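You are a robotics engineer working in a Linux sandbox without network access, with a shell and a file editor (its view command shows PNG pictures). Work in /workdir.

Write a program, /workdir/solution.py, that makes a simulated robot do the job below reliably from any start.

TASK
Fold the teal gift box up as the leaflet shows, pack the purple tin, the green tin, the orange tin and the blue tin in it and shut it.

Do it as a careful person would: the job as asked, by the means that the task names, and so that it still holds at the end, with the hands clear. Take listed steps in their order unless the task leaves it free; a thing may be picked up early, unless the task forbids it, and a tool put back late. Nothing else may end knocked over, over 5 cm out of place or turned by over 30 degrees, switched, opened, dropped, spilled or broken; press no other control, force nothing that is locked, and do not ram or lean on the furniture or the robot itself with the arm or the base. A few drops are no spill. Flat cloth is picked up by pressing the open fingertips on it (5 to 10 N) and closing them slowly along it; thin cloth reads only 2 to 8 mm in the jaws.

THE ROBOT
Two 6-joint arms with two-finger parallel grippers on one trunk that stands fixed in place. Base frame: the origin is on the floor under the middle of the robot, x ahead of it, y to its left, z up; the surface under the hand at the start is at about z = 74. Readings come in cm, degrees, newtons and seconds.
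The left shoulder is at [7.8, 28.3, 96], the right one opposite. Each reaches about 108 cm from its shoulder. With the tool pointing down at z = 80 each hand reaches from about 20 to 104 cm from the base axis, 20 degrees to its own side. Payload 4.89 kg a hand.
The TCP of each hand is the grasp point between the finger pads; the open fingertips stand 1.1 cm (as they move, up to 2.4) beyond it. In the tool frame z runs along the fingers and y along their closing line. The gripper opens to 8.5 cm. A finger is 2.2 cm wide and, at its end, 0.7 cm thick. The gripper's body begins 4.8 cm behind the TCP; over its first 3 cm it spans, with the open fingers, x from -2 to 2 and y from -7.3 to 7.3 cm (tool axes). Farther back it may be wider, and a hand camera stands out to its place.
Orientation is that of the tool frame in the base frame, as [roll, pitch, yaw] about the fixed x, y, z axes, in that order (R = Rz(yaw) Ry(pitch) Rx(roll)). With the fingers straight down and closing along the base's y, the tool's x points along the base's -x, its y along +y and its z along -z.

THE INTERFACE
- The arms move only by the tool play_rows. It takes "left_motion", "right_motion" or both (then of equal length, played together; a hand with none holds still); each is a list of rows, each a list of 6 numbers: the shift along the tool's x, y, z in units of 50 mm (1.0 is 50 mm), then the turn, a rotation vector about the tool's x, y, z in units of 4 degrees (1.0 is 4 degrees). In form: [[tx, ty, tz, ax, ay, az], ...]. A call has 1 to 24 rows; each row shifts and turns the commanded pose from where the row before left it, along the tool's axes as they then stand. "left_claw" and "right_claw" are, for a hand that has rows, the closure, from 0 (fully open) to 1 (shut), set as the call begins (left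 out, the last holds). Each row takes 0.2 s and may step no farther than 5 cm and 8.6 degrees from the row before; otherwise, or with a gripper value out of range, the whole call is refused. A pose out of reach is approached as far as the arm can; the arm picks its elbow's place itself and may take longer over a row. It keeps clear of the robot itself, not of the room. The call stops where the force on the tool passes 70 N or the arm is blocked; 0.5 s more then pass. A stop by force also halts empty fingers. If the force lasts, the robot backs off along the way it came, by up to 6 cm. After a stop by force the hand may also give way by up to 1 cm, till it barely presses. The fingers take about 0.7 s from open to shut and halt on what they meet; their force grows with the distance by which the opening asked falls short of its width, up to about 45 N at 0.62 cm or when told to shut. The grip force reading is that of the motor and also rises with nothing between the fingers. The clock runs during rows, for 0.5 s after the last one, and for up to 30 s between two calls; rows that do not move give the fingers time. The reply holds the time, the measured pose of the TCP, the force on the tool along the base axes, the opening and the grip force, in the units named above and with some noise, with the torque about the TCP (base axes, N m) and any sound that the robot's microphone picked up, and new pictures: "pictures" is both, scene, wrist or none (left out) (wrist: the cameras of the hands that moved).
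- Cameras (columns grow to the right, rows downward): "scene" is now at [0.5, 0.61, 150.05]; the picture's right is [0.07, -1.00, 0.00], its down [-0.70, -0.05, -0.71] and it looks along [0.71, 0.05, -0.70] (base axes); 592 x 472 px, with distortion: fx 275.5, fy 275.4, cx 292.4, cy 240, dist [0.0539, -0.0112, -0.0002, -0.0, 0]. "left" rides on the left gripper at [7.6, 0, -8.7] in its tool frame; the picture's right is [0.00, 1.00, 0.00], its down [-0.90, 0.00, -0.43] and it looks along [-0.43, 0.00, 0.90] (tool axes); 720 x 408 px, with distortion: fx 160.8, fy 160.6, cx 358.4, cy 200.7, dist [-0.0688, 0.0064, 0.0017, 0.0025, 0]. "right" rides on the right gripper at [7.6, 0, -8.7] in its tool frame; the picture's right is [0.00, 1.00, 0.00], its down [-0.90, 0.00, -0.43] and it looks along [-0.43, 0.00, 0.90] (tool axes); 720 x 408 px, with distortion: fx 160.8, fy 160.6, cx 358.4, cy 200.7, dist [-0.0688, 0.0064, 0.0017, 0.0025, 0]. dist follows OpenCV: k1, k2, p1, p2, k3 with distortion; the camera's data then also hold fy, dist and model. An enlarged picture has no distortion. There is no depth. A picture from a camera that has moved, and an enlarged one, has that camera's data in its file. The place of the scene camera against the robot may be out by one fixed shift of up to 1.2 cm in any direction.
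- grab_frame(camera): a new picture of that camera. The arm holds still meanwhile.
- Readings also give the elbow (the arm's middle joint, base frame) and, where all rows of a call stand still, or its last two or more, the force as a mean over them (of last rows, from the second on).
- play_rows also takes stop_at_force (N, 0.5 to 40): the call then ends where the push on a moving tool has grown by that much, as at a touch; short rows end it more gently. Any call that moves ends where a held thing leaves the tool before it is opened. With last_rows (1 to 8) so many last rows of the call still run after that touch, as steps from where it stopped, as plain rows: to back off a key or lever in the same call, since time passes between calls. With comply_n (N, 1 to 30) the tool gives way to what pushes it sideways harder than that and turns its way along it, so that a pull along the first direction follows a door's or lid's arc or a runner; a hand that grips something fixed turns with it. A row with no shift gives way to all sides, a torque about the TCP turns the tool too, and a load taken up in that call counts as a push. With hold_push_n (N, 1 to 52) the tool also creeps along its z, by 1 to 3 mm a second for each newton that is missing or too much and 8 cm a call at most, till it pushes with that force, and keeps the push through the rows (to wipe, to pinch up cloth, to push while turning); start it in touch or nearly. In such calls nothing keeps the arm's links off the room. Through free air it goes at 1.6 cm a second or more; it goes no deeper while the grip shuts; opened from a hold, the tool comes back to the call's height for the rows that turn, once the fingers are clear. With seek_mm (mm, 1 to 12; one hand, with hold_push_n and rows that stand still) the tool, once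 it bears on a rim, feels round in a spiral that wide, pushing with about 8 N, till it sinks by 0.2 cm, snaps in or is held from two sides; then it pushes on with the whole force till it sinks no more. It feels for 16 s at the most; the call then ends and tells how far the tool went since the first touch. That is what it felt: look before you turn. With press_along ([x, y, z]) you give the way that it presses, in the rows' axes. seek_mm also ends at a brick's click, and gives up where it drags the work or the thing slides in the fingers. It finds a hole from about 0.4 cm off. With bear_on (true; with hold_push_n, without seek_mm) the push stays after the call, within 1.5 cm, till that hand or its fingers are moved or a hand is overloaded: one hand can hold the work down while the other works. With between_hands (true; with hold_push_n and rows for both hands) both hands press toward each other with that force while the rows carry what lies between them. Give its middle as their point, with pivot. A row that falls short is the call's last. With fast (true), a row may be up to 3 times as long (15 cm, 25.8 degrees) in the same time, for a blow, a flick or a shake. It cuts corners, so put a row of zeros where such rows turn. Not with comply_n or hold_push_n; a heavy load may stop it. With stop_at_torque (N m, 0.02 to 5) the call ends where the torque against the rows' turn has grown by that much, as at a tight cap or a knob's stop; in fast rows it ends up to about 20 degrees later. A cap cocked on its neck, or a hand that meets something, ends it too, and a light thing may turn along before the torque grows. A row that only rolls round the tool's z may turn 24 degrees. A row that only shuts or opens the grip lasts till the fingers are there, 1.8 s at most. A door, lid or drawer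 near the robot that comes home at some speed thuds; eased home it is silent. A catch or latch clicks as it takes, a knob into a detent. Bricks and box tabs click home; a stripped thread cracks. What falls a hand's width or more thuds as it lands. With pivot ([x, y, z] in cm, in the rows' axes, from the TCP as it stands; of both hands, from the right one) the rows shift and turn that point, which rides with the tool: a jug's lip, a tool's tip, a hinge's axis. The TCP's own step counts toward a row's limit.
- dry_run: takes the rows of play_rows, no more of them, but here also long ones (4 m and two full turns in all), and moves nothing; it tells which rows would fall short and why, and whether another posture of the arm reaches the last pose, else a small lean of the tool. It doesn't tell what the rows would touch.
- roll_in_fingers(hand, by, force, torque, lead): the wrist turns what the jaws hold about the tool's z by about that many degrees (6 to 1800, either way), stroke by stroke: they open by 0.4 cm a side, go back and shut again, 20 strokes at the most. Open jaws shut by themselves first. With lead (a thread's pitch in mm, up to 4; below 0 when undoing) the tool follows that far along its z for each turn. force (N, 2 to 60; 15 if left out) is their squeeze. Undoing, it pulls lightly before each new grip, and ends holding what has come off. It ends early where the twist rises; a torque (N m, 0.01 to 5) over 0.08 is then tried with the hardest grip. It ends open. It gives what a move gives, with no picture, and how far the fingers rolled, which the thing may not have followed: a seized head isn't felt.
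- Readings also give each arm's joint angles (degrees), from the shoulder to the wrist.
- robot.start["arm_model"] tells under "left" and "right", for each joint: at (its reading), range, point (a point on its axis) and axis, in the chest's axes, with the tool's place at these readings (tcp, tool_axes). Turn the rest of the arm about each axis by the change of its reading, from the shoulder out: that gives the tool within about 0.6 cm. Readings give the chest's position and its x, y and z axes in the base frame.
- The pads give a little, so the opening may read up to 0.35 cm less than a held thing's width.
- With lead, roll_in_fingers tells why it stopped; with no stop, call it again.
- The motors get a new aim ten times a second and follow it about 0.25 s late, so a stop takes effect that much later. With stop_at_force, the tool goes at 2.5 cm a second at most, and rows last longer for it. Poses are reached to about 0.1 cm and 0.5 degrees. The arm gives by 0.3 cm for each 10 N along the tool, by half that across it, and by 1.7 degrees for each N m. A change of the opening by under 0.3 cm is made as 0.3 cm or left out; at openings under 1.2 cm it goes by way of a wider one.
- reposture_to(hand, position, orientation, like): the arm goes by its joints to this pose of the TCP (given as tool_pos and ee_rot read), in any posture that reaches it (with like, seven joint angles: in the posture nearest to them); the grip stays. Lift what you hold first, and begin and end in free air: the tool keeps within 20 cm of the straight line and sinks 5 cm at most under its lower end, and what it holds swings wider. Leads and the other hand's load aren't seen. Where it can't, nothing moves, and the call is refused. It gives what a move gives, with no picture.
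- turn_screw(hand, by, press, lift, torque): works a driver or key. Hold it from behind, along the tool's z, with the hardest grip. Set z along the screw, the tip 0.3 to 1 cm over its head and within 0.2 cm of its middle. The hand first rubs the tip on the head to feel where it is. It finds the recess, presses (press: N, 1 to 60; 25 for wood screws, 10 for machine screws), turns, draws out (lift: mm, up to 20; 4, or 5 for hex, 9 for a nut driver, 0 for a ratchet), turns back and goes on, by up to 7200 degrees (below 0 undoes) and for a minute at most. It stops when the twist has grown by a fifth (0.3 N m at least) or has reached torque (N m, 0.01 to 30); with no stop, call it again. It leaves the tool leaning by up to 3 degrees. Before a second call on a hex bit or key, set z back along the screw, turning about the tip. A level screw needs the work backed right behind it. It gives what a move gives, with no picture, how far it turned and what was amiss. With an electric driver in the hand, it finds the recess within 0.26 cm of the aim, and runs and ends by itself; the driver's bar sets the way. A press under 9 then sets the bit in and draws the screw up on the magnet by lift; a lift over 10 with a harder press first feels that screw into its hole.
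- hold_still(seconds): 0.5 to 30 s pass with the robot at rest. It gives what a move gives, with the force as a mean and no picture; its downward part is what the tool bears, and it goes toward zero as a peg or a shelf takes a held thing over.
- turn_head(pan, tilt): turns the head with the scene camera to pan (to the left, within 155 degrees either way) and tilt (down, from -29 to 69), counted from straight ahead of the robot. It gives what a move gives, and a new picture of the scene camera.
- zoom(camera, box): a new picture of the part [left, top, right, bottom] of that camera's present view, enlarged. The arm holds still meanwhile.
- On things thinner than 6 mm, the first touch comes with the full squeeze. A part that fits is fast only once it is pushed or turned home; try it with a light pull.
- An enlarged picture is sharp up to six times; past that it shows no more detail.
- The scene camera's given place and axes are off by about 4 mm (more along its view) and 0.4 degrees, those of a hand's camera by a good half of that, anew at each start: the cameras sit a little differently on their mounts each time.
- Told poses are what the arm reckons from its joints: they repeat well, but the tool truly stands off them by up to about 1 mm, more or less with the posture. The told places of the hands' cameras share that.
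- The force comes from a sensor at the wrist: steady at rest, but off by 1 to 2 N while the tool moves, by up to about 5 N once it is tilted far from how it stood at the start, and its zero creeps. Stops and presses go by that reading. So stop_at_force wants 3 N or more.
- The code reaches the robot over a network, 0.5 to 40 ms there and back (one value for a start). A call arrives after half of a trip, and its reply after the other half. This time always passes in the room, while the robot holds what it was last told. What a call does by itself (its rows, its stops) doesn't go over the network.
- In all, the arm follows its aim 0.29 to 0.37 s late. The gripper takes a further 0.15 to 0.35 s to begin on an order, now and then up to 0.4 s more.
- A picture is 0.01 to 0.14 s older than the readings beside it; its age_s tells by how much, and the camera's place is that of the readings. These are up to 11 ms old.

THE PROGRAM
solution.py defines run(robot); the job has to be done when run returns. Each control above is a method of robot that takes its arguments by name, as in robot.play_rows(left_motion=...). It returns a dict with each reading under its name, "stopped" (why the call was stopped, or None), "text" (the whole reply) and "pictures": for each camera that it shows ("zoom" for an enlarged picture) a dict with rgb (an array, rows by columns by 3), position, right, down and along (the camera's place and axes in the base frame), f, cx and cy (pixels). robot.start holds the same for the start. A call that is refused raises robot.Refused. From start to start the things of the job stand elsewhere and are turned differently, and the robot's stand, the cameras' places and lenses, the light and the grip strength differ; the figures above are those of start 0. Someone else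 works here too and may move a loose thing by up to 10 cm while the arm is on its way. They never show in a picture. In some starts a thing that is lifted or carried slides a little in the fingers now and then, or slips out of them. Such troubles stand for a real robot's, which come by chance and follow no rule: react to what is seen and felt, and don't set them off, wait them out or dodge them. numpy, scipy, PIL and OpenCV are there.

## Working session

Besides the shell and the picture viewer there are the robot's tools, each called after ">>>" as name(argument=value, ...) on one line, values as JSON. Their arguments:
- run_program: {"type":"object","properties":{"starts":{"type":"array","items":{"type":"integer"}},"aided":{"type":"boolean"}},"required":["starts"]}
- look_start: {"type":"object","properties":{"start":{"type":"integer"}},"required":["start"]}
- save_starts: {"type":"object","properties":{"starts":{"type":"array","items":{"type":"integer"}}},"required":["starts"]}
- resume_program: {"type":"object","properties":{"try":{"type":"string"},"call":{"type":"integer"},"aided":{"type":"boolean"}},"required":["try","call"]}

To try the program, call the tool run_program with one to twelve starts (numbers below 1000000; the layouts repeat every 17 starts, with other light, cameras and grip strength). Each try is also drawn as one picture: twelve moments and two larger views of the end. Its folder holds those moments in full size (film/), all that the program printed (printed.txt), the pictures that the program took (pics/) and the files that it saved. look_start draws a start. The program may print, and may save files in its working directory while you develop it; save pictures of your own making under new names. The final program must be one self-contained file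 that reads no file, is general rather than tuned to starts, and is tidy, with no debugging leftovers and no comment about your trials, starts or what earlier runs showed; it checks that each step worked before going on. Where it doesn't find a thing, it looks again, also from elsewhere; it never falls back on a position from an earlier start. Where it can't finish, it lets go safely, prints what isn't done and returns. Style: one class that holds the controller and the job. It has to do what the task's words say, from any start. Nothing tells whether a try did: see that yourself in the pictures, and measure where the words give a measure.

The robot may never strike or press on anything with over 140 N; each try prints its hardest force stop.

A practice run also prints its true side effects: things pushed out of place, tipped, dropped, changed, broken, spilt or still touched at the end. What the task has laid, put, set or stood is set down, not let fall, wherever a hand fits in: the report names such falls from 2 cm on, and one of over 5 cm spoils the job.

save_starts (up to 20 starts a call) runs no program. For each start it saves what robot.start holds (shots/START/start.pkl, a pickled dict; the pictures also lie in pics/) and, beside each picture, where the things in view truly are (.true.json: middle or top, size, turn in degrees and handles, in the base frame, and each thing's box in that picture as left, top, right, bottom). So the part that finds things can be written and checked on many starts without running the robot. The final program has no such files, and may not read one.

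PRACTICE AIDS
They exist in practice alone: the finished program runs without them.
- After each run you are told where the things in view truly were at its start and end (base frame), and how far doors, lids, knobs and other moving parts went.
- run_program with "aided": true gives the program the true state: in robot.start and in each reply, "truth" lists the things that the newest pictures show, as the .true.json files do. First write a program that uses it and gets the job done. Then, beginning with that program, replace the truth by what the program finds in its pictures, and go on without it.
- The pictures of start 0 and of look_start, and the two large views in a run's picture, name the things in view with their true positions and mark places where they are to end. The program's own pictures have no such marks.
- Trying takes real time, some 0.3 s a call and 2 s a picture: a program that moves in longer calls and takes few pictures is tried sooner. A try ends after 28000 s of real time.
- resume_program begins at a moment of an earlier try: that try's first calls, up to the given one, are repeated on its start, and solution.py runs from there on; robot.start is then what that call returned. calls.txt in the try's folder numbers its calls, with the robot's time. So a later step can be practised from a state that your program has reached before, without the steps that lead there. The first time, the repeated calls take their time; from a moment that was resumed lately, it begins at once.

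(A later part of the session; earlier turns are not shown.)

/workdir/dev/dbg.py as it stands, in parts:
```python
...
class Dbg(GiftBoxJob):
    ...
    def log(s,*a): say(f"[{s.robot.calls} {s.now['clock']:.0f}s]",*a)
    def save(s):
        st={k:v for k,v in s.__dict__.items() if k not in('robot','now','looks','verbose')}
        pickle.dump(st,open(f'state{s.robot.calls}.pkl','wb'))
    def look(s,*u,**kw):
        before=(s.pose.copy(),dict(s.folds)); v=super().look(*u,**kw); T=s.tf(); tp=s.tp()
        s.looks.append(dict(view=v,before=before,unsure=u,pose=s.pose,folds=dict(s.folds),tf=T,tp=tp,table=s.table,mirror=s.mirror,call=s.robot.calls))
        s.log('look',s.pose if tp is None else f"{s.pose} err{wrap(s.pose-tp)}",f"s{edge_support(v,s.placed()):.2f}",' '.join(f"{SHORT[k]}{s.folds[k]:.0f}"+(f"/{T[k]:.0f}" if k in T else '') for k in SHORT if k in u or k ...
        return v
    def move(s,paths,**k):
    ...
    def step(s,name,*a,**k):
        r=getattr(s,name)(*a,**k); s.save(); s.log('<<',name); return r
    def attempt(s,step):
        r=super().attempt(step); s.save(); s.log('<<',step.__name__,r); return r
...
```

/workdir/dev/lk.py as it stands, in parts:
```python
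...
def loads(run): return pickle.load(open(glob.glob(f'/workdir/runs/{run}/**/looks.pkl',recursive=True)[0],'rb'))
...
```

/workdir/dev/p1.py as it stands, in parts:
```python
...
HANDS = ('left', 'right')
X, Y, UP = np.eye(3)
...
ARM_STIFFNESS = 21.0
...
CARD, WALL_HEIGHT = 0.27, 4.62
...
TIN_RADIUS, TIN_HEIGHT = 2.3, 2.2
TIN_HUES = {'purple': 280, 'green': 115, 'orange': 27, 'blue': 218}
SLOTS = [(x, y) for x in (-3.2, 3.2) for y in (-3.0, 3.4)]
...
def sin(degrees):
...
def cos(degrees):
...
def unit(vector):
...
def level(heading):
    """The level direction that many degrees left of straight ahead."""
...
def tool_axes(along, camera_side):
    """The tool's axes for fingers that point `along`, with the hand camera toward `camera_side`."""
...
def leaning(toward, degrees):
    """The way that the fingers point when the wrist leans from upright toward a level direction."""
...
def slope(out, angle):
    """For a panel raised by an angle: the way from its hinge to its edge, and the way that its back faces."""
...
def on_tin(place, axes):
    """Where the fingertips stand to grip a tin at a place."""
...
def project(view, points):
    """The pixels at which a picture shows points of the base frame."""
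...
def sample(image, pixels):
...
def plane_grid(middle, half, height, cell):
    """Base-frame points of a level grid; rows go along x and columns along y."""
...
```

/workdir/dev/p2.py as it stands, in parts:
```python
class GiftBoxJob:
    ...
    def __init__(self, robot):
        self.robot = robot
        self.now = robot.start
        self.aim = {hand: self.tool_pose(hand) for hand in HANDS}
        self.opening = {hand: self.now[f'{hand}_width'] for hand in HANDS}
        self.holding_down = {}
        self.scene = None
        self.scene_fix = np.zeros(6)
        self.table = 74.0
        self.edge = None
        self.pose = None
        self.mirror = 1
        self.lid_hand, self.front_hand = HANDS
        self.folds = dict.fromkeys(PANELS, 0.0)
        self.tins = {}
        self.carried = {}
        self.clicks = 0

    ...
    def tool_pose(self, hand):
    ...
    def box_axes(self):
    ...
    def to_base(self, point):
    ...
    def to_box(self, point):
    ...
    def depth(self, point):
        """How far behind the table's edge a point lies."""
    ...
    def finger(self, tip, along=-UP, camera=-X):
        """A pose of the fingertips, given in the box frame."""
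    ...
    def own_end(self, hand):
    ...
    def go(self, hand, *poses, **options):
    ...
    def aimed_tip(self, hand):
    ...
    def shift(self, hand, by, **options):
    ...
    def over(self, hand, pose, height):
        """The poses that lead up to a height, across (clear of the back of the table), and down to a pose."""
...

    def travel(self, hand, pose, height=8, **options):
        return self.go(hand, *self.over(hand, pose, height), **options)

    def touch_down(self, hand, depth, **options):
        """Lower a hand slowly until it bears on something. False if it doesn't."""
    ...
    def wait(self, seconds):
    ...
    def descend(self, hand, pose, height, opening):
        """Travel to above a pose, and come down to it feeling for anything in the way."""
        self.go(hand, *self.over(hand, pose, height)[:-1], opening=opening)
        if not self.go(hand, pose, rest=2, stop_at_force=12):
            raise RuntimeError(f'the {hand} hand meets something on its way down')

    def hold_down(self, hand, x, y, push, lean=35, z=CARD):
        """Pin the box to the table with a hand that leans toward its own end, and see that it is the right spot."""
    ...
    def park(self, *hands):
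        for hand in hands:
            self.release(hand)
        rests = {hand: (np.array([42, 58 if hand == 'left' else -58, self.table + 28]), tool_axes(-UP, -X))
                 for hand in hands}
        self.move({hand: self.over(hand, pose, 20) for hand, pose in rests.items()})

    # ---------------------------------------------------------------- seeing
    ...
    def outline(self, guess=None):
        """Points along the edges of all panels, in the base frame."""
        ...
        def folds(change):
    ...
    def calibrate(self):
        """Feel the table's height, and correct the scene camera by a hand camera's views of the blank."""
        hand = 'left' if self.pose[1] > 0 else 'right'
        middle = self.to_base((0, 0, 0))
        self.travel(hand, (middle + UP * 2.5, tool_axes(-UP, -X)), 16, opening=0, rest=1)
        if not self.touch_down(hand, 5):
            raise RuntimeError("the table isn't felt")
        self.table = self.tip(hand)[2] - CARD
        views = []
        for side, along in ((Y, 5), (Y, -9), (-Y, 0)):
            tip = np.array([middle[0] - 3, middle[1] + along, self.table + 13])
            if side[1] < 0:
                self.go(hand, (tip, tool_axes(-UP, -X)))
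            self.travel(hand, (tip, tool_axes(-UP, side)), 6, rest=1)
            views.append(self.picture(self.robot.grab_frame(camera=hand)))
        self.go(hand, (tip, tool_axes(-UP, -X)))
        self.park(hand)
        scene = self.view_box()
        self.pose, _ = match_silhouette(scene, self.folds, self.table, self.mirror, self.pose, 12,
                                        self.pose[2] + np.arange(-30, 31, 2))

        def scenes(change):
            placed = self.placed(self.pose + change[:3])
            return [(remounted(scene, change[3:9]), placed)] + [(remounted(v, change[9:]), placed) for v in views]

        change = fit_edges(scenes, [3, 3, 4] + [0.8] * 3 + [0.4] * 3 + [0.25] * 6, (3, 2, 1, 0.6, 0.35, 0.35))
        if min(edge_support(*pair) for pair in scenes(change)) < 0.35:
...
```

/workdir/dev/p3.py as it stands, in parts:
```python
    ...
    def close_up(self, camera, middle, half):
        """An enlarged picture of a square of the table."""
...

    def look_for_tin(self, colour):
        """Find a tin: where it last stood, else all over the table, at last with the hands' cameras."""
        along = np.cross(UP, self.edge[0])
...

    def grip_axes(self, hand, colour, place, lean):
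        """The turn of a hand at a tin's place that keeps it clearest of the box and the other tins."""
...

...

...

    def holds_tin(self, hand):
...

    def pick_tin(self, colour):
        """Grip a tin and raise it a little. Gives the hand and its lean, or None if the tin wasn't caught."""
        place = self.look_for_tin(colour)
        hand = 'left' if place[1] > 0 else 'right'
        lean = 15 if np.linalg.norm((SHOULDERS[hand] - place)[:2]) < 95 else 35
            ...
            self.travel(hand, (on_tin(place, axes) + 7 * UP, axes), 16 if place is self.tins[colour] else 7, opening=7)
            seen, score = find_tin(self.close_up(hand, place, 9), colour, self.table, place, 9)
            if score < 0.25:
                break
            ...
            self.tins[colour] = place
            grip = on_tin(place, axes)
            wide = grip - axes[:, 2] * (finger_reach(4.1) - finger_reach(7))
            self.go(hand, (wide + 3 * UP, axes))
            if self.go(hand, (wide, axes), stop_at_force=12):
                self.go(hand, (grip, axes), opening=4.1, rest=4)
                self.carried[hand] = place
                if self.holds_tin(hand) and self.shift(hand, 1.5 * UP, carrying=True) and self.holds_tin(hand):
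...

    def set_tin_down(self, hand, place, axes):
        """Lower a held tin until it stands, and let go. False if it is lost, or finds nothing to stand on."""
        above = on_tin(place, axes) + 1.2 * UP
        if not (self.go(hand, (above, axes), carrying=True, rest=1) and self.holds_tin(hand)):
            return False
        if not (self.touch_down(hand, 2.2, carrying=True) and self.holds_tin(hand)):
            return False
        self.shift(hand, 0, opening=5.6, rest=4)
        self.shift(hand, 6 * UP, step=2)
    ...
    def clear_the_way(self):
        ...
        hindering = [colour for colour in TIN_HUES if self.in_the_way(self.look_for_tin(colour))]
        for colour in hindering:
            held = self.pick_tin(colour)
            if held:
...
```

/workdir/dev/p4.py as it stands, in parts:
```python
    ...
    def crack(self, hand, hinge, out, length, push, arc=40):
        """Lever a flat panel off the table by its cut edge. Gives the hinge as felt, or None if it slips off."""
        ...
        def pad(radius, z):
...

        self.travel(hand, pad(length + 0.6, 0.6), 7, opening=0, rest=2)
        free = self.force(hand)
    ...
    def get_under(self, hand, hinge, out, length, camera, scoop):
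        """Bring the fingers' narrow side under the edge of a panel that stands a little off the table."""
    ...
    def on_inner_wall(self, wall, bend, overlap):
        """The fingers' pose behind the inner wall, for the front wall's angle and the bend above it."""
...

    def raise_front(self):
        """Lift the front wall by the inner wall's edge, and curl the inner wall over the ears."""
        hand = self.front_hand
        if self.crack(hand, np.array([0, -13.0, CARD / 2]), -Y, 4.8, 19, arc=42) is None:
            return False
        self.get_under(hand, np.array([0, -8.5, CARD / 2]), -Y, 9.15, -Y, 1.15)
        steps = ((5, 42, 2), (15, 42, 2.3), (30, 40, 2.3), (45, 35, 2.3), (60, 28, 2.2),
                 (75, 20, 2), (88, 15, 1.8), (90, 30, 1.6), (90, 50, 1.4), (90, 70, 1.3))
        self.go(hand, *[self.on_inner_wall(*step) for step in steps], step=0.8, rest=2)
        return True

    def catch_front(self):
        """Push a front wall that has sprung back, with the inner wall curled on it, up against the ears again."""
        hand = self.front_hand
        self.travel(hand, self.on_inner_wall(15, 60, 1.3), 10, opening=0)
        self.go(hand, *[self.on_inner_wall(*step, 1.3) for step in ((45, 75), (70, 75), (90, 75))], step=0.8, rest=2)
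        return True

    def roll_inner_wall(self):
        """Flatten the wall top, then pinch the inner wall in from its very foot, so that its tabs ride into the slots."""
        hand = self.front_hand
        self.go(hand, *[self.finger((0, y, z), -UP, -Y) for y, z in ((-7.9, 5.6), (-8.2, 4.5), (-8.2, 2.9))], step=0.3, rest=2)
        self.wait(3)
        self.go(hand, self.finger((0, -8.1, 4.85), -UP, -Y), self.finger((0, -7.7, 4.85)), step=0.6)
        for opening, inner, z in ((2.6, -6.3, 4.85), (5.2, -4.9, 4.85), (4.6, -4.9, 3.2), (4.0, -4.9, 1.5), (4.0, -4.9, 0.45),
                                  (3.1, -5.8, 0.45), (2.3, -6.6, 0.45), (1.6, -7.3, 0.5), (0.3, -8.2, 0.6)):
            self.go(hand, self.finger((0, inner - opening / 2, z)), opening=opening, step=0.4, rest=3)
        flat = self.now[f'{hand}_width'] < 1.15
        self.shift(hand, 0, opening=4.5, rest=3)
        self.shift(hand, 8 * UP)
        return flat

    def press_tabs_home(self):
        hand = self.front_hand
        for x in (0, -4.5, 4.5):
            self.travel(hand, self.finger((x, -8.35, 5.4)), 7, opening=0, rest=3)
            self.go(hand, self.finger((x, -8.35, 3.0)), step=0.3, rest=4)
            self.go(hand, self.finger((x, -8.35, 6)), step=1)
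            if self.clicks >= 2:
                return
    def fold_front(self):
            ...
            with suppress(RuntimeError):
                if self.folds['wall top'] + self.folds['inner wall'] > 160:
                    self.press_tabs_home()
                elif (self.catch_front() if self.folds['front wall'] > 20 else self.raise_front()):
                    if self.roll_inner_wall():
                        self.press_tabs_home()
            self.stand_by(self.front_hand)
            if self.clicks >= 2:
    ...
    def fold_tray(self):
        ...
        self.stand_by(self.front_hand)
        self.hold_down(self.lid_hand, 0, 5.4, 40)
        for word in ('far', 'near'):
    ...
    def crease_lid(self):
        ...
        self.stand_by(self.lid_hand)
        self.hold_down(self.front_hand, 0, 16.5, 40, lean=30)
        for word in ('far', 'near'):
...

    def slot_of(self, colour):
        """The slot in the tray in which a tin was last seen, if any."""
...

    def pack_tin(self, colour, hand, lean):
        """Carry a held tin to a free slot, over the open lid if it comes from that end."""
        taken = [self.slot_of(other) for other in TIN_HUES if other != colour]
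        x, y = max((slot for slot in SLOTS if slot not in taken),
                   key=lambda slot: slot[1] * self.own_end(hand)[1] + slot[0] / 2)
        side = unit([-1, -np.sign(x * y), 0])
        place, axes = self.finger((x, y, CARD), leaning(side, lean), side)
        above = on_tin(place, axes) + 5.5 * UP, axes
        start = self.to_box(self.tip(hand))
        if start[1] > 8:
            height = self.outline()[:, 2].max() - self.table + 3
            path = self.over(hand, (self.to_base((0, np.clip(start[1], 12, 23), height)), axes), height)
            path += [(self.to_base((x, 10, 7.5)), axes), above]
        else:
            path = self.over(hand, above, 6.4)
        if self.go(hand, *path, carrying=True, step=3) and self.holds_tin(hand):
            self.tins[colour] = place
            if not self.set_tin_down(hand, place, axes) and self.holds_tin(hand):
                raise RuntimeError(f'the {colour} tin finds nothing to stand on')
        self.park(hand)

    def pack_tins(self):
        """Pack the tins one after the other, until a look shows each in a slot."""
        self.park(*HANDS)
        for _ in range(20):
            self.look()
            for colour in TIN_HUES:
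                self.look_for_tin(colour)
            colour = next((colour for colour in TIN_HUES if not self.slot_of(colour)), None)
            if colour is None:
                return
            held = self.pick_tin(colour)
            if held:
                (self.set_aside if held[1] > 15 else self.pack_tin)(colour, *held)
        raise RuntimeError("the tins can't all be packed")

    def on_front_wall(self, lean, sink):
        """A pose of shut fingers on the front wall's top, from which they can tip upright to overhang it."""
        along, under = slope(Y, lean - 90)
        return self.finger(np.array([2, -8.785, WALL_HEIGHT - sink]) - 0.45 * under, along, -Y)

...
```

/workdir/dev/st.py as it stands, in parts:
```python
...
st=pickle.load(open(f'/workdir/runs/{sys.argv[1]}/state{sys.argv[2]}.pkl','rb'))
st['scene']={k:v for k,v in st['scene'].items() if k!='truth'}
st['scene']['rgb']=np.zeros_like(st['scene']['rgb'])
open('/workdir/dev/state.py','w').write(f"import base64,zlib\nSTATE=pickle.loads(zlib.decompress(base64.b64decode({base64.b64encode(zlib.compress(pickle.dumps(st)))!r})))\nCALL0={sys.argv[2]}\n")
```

View /workdir/pics/a.png

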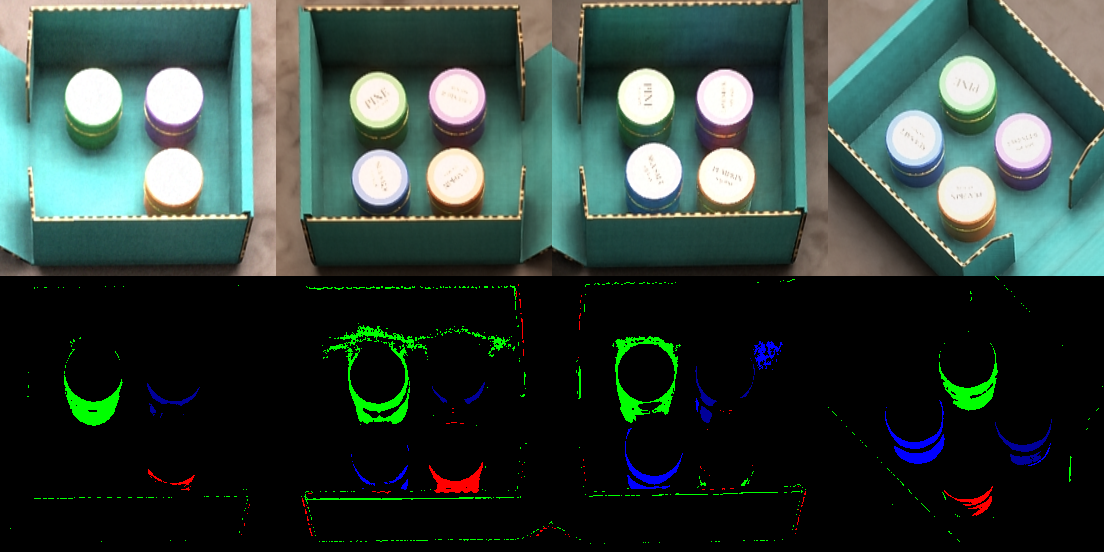

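```bash
cd /workdir/dev; rm -rf ../runs/062_start15/pics ../runs/062_start7/pics
python3 - <<'E'
p1=open('p1.py').read()
p1+='''

def find_labels(view, grid):
    """The points of a grid over the teal tray at which the white tops of tins lie."""
    red, green, _ = np.moveaxis(sample(view['rgb'], project(view, grid)).astype(np.float32), -1, 0)
    white = ((red > 0.8 * green) & (green > 0.9 * np.median(green))).astype(np.float32)
    amount = cv2.GaussianBlur(white, (0, 0), 1.1 / np.linalg.norm(grid[0, 1] - grid[0, 0]))
    places = []
    while amount.max() > 0.5:
        places.append(grid[np.unravel_index(amount.argmax(), amount.shape)])
        amount[np.linalg.norm(grid - places[-1], axis=-1) < 4] = 0
    return places
'''
open('p1.py','w').write(p1)

p2=open('p2.py').read()
p2=p2.replace('''    def travel(self, hand, pose, height=8, **options):
        return self.go(hand, *self.over(hand, pose, height), **options)
''','''    def travel(self, hand, pose, height=8, rest=1, **options):
        """Go through free air to a pose, and reckon further moves from where the hand has truly come to rest."""
        arrived = self.go(hand, *self.over(hand, pose, height), rest=rest, **options)
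        self.aim[hand] = self.tool_pose(hand)
        return arrived
''')
p2=p2.replace('''        self.go(hand, *self.over(hand, pose, height)[:-1], opening=opening)
        if not''','''        self.travel(hand, self.over(hand, pose, height)[-2], height, opening=opening)
        if not''')
p2=p2.replace('''16, opening=0, rest=1)''','''16, opening=0)''').replace("tool_axes(-UP, side)), 6, rest=1)","tool_axes(-UP, side)), 6)")
p2=p2.replace('''        self.table = self.tip(hand)[2] - CARD
''','''        self.shift(hand, -0.4 * UP, step=0.2, rest=2)
        self.table = self.tip(hand)[2] - CARD
''')
p2=p2.replace('''        self.move({hand: self.over(hand, pose, 20) for hand, pose in rests.items()})
''','''        if any(np.linalg.norm(self.tip(hand) - rests[hand][0]) > 1 for hand in hands):
            self.move({hand: self.over(hand, pose, 20) for hand, pose in rests.items()})
''')
p2=p2.replace("        self.carried = {}\n","        self.packed = set()\n        self.carried = {}\n")
open('p2.py','w').write(p2)

p3=open('p3.py').read()
a=p3.index('    def look_for_tin('); b=p3.index('    def grip_axes(')
p3=p3[:a]+'''    def in_tray(self, point):
        return (abs(self.to_box(point)[:2]) < 8.5).all()

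    def look_in_tray(self):
        """Find the packed tins anew. Gives the places of any others that stand in the tray."""
        grid = self.to_base((0, 0, 0)) + plane_grid((0, 0), 7.5, CARD + TIN_HEIGHT, 0.1) @ self.box_axes().T
        places = [top - TIN_HEIGHT * UP for top in find_labels(self.look(), grid)]
        for colour in sorted(self.packed):
            places.sort(key=lambda place: np.linalg.norm(place - self.tins[colour]))
            if places:
                self.tins[colour] = places.pop(0)
            else:
                self.packed.remove(colour)
        return places

    def look_for_tin(self, colour):
        """Find a tin on the table: where it last stood, else all over, at last with the hands' cameras."""
        along = np.cross(UP, self.edge[0])
        middle = self.to_base((0, 8, 0))
        middle += self.edge[0] * (21 - self.depth(middle))
        looks = [('scene', self.tins[colour], 14)] if colour in self.tins else []
        looks += [('scene', middle + along * side, 25) for side in (36, -36, 0)]
        looks += [('left' if side > 0 else 'right', middle + along * side, 20) for side in (10, -10, 35, -35)]
        best, best_score = None, 0.25
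        for camera, spot, half in looks:
            if camera != 'scene':
                if best is not None:
                    break
                self.travel(camera, (spot - 8 * self.edge[0] + 24 * UP, tool_axes(-UP, -X)), 20)
            place, score = find_tin(self.close_up(camera, spot, half), colour, self.table, spot, half)
            if camera != 'scene':
                self.park(camera)
            if score > best_score and 0 < self.depth(place) < 55 and not (self.packed and self.in_tray(place)):
                best, best_score = place, score
            if best_score > 0.45:
                break
        if best is None:
            raise RuntimeError(f"the {colour} tin isn't seen")
        self.tins[colour] = best
        return best

'''+p3[b:]
p3=p3.replace('''    def pick_tin(self, colour):
        """Grip a tin and raise it a little. Gives the hand and its lean, or None if the tin wasn't caught."""
        place = self.look_for_tin(colour)
''','''    def pick_tin(self, colour):
        """Grip a tin and raise it a little. Gives the hand and its lean, or None if the tin wasn't caught."""
        place = self.tins[colour]
''').replace('''            seen, score = find_tin(self.close_up(hand, place, 9), colour, self.table, place, 9)
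''','''            seen, score = place, 1
            if place[2] == self.table:
                seen, score = find_tin(self.close_up(hand, place, 9), colour, self.table, place, 9)
''').replace('''        above = on_tin(place, axes) + 1.2 * UP
        if not (self.go(hand, (above, axes), carrying=True, rest=1) and self.holds_tin(hand)):
            return False
        if not (self.touch_down(hand, 2.2, carrying=True) and self.holds_tin(hand)):
            return False
''','''        grip = on_tin(place, axes)
        if not (self.go(hand, (grip + 2.6 * UP, axes), carrying=True, rest=1) and self.holds_tin(hand)):
            return False
        if not (self.touch_down(hand, 3.6, carrying=True) and self.holds_tin(hand) and self.tip(hand)[2] < grip[2] + 1.7):
            return False
''').replace('''        for colour in hindering:
            held''','''        for colour in hindering:
            held''')
open('p3.py','w').write(p3)

p4=open('p4.py').read()
a=p4.index('        self.travel(hand, pad(length + 0.6, 0.6)'); b=p4.index('        felt = ')
p4=p4[:a]+'''        self.travel(hand, pad(length + 0.7, 0.7), 7, opening=0, rest=2)
        free = self.force(hand)
        self.go(hand, pad(length + 0.7, -0.2), step=0.25, rest=2)
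        inward = 1.1
        for _ in range(6):
            force = self.force(hand) - free
            if force @ out > push - 2 and force[2] > down / 2:
                break
            self.shift(hand, -UP * np.clip((down - force[2]) / ARM_STIFFNESS, -0.3, 0.4) if abs(down - force[2]) > 2.5 else 0)
            inward = inward or np.clip((push - force @ out) / 22, -0.3, 0.6)
            self.shift(hand, -self.box_axes() @ out * inward, step=0.15, rest=2)
            inward = 0
'''+p4[b:]
# tidy version of the loop
a=p4.index('        inward = 1.1'); b=p4.index('        felt = ')
p4=p4[:a]+'''        for tries in range(6):
            force = self.force(hand) - free
            if force @ out > push - 2 and force[2] > down / 2:
                break
            deeper = -UP * np.clip((down - force[2]) / ARM_STIFFNESS, -0.3, 0.4)
            inward = -self.box_axes() @ out * (np.clip((push - force @ out) / 22, -0.3, 0.6) if tries else 1.1)
            tip, axes = self.aimed_tip(hand)
            self.go(hand, (tip + deeper, axes), (tip + deeper + inward, axes), step=0.15, rest=2)
'''+p4[b:]
a=p4.index('    def raise_front('); b=p4.index('    def press_tabs_home(')
p4=p4[:a]+'''    def raise_front(self):
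        """Lift the front wall by the inner wall's edge, curl the inner wall over the ears and press the wall top flat."""
        hand = self.front_hand
        if self.folds['wall top'] + self.folds['inner wall'] < 12:
            if self.crack(hand, np.array([0, -13.0, CARD / 2]), -Y, 4.8, 19, arc=42) is None:
                return False
        self.get_under(hand, np.array([0, -8.5, CARD / 2]), -Y, 9.15, -Y, 1.15)
        steps = ((5, 42, 2), (15, 42, 2.3), (30, 40, 2.3), (45, 35, 2.3), (60, 28, 2.2),
                 (75, 20, 2), (88, 15, 1.8), (90, 30, 1.6), (90, 50, 1.4), (90, 70, 1.3))
        self.go(hand, *[self.on_inner_wall(*step) for step in steps], step=0.8, rest=2)
        self.go(hand, *[self.finger((0, y, z), -UP, -Y) for y, z in ((-7.9, 5.6), (-8.2, 4.5), (-8.2, 2.9))],
                step=0.3, rest=2)
        self.wait(3)
        self.shift(hand, 9 * UP, step=1.5)
        return True

    def roll_inner_wall(self):
        """Catch the front wall with one pad, and with the other turn the inner wall down and in at its very foot."""
        hand = self.front_hand

        def outer_pad(opening, lean, y, z, back=0):
            along = leaning(-Y, lean)
            return self.finger(np.array([0, y, z]) + slope(Y, lean)[0] * opening / 2 - along * back, along)

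        arc = [np.array([-8.65, CARD / 2]) + 3.4 * np.array([-cos(angle), sin(angle)]) for angle in range(14, 80, 13)]
        self.travel(hand, outer_pad(7.5, 45, *arc[0], back=7), 11, opening=7.5)
        self.go(hand, *[outer_pad(7.5, 45, *point) for point in arc], step=1, rest=1)
        for opening, lean, y, z in ((5.8, 45, -9.2, 3.5), (4.2, 45, -9.1, 3.5), (4.2, 20, -9.1, 3.5), (4.2, 0, -9.0, 3.2),
                                    (4.0, 0, -8.9, 1.5), (4.0, 0, -8.9, 0.45), (3.1, 0, -8.9, 0.45),
                                    (2.3, 0, -8.9, 0.45), (1.6, 0, -8.9, 0.5), (0.3, 0, -8.5, 0.6)):
            self.go(hand, outer_pad(opening, lean, y, z), opening=opening, step=0.4, turn=5, rest=3)
            if np.linalg.norm(self.force(hand)) > 30:
                break
        flat = self.now[f'{hand}_width'] < 1.15
        self.shift(hand, 0, opening=4.5, rest=3)
        self.shift(hand, 8 * UP)
        return flat

'''+p4[b:]
p4=p4.replace('''                if self.folds['wall top'] + self.folds['inner wall'] > 160:
                    self.press_tabs_home()
                elif (self.catch_front() if self.folds['front wall'] > 20 else self.raise_front()):
                    if self.roll_inner_wall():
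                        self.press_tabs_home()
''','''                bend = self.folds['wall top'] + self.folds['inner wall']
                if bend > 160 or (bend > 55 or self.raise_front()) and self.roll_inner_wall():
                    self.press_tabs_home()
''')
p4=p4.replace("self.hold_down(self.lid_hand, 0, 5.4, 40)","self.hold_down(self.lid_hand, 0, 5.4, 48)").replace("0, 16.5, 40, lean=30","0, 17.5, 48, lean=30")
a=p4.index('    def slot_of('); b=p4.index('    def on_front_wall(')
p4=p4[:a]+'''    def pack_tin(self, colour, hand, lean):
        """Carry a held tin to a free slot, over the open lid if it comes from that end, and stand it there."""
        def rating(slot):
            room = min([np.linalg.norm(self.to_box(self.tins[other])[:2] - slot) for other in self.packed] + [5.3])
            return 20 * room + slot[1] * self.own_end(hand)[1] + slot[0] / 2

        x, y = max(SLOTS, key=rating)
        side = unit([-1, -np.sign(x * y), 0])
        place, axes = self.finger((x, y, CARD), leaning(side, lean), side)
        above = on_tin(place, axes) + 5.5 * UP, axes
        start = self.to_box(self.tip(hand))
        if start[1] > 8:
            height = self.outline()[:, 2].max() - self.table + 3
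            path = self.over(hand, (self.to_base((0, np.clip(start[1], 12, 23), height)), axes), height)
            path += [(self.to_base((x, 10, 7.5)), axes), above]
        else:
            path = self.over(hand, above, 6.4)
        if self.go(hand, *path, carrying=True, step=3) and self.set_tin_down(hand, place, axes):
            self.tins[colour] = place
            self.packed.add(colour)
        elif self.holds_tin(hand):
            raise RuntimeError(f'the {colour} tin finds nothing to stand on')
        self.park(hand)

    def pack_tins(self):
        """Pack the tins one after the other, until a look shows them all in the tray, clear of its walls."""
        self.park(*HANDS)
        for _ in range(16):
            strays = self.look_in_tray()
            colour = next((colour for colour in TIN_HUES if colour not in self.packed), None)
            if colour is None:
                return
            if strays:
                self.tins[colour] = strays[0]
            else:
                self.look_for_tin(colour)
            held = self.pick_tin(colour)
            if held:
                (self.set_aside if held[1] > 15 else self.pack_tin)(colour, *held)
        raise RuntimeError("the tins can't all be packed")

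'''+p4[b:]
open('p4.py','w').write(p4)
d=open('dbg.py').read()
d=d.replace("        s.log('look',","        s.save()\n        s.log('look',")
d=d.replace("st={k:v for k,v in s.__dict__.items() if k not in('robot','now','looks','verbose')}","st={k:v for k,v in s.__dict__.items() if k not in('robot','now','looks','verbose')}; st['scene']={**st['scene'],'rgb':np.zeros((472,592,0),np.uint8)}")
d+='''
_ft=find_tin; SC=[]
def find_tin(v,c,*a):
    r=_ft(v,c,*a); SC.append((c[0]+('h' if v['position'][2]<130 else 's'),round(r[1],2))); return r
_end=Dbg.end
def _e(s): s.log('scores',' '.join(f'{a}{b}' for a,b in SC if b>.2)); _end(s)
Dbg.end=_e
'''
open('dbg.py','w').write(d)
E
sed -i "s/st\['scene'\]\['rgb'\]=np.zeros_like(st\['scene'\]\['rgb'\])/st['scene']['rgb']=np.zeros((472,592,3),np.uint8)/" st.py
cat > t8.py <<'E'
exec(open('t7.py').read().split("if __name__")[0])
for run in ('062_start15','062_start9','062_start1','058_start16'):
    for L in loads(run)[-60:]:
        if L['folds']['back wall']<15 or L['folds']['lid']>30 or L['call']>530: continue
        lid=level(L['pose'][2]); A=np.column_stack([L['mirror']*np.cross(lid,UP),lid,UP]); o=np.array([*L['pose'][:2],L['table']])
        g=o+plane_grid((0,0),7.5,CARD+TIN_HEIGHT,.1)@A.T
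        print(run,L['call'],[tuple(np.round((p-o)@A,1)[:2].tolist()) for p in find_labels(L['view'],g)])
E
python3 t8.py
```

```text
Traceback (most recent call last):
  File "/workdir/dev/t8.py", line 1, in <module>
    exec(open('t7.py').read().split("if __name__")[0])
    ~~~~^^^^^^^^^^^^^^^^^^^^^^^^^^^^^^^^^^^^^^^^^^^^^^
  File "<string>", line 1
    exec(open('lk.py').read().split("
                                    ^
SyntaxError: unterminated string literal (detected at line 1)
```

```bash
cd /workdir/dev; ls; wc -l p1.py p2.py p3.py p4.py dbg.py; cat mk.sh; cat r.py; cat t8.py
```

```text
base.py
dbg.py
e1.py
e2.py
e3.py
e4.py
f1.py
f2.py
kin.py
lg.sh
lk.py
m.py
mk.sh
old
p1.py
p2.py
p3.py
p4.py
r.py
rfull.py
st.py
st2.py
state.py
t1.py
t2.py
t3.py
t4.py
t5.py
t6.py
t7.py
t8.py
  448 p1.py
  319 p2.py
  219 p3.py
  372 p4.py
   98 dbg.py
 1456 total
#!/bin/bash
cd /workdir/dev; cat "$@" > /workdir/solution.py; python3 -m py_compile /workdir/solution.py
def run(robot):
    def f(b):
        b.holding_down={'left':40}; b.opening={'left':4.5,'right':0}
        p=b.pose; b.pose=b.before; t,a=b.finger((-3,-29,12)); b.pose=p
        b.log('drift',b.to_box(b.tip('right'))-b.to_box(t))
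        b.aim['right']=(t-a[:,2]*2.36,a)
        b.verbose=('raise_front','roll_inner_wall')
        hand='right'
        b.crack(hand, np.array([0, -13.0, CARD / 2]), -Y, 4.8, 19, arc=42)
        b.log('cracked',b.ta(True))
        b.get_under(hand, np.array([0, -8.5, CARD / 2]), -Y, 9.15, -Y, 1.15)
        b.log('under',b.to_box(b.tip(hand)),b.force(hand),b.ta())
        for st in ((5, 42, 2), (15, 42, 2.3), (30, 40, 2.3), (45, 35, 2.3), (60, 28, 2.2),(75, 20, 2), (88, 15, 1.8), (90, 30, 1.6), (90, 50, 1.4), (90, 70, 1.3)):
            b.go(hand,b.on_inner_wall(*st),step=.8); b.log(st,b.to_box(b.tip(hand)),b.force(hand),b.ta())
        b.roll_inner_wall()
    guarded(robot,f,STATE)
exec(open('t7.py').read().split("if __name__")[0])
for run in ('062_start15','062_start9','062_start1','058_start16'):
    for L in loads(run)[-60:]:
        if L['folds']['back wall']<15 or L['folds']['lid']>30 or L['call']>530: continue
        lid=level(L['pose'][2]); A=np.column_stack([L['mirror']*np.cross(lid,UP),lid,UP]); o=np.array([*L['pose'][:2],L['table']])
        g=o+plane_grid((0,0),7.5,CARD+TIN_HEIGHT,.1)@A.T
        print(run,L['call'],[tuple(np.round((p-o)@A,1)[:2].tolist()) for p in find_labels(L['view'],g)])
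```

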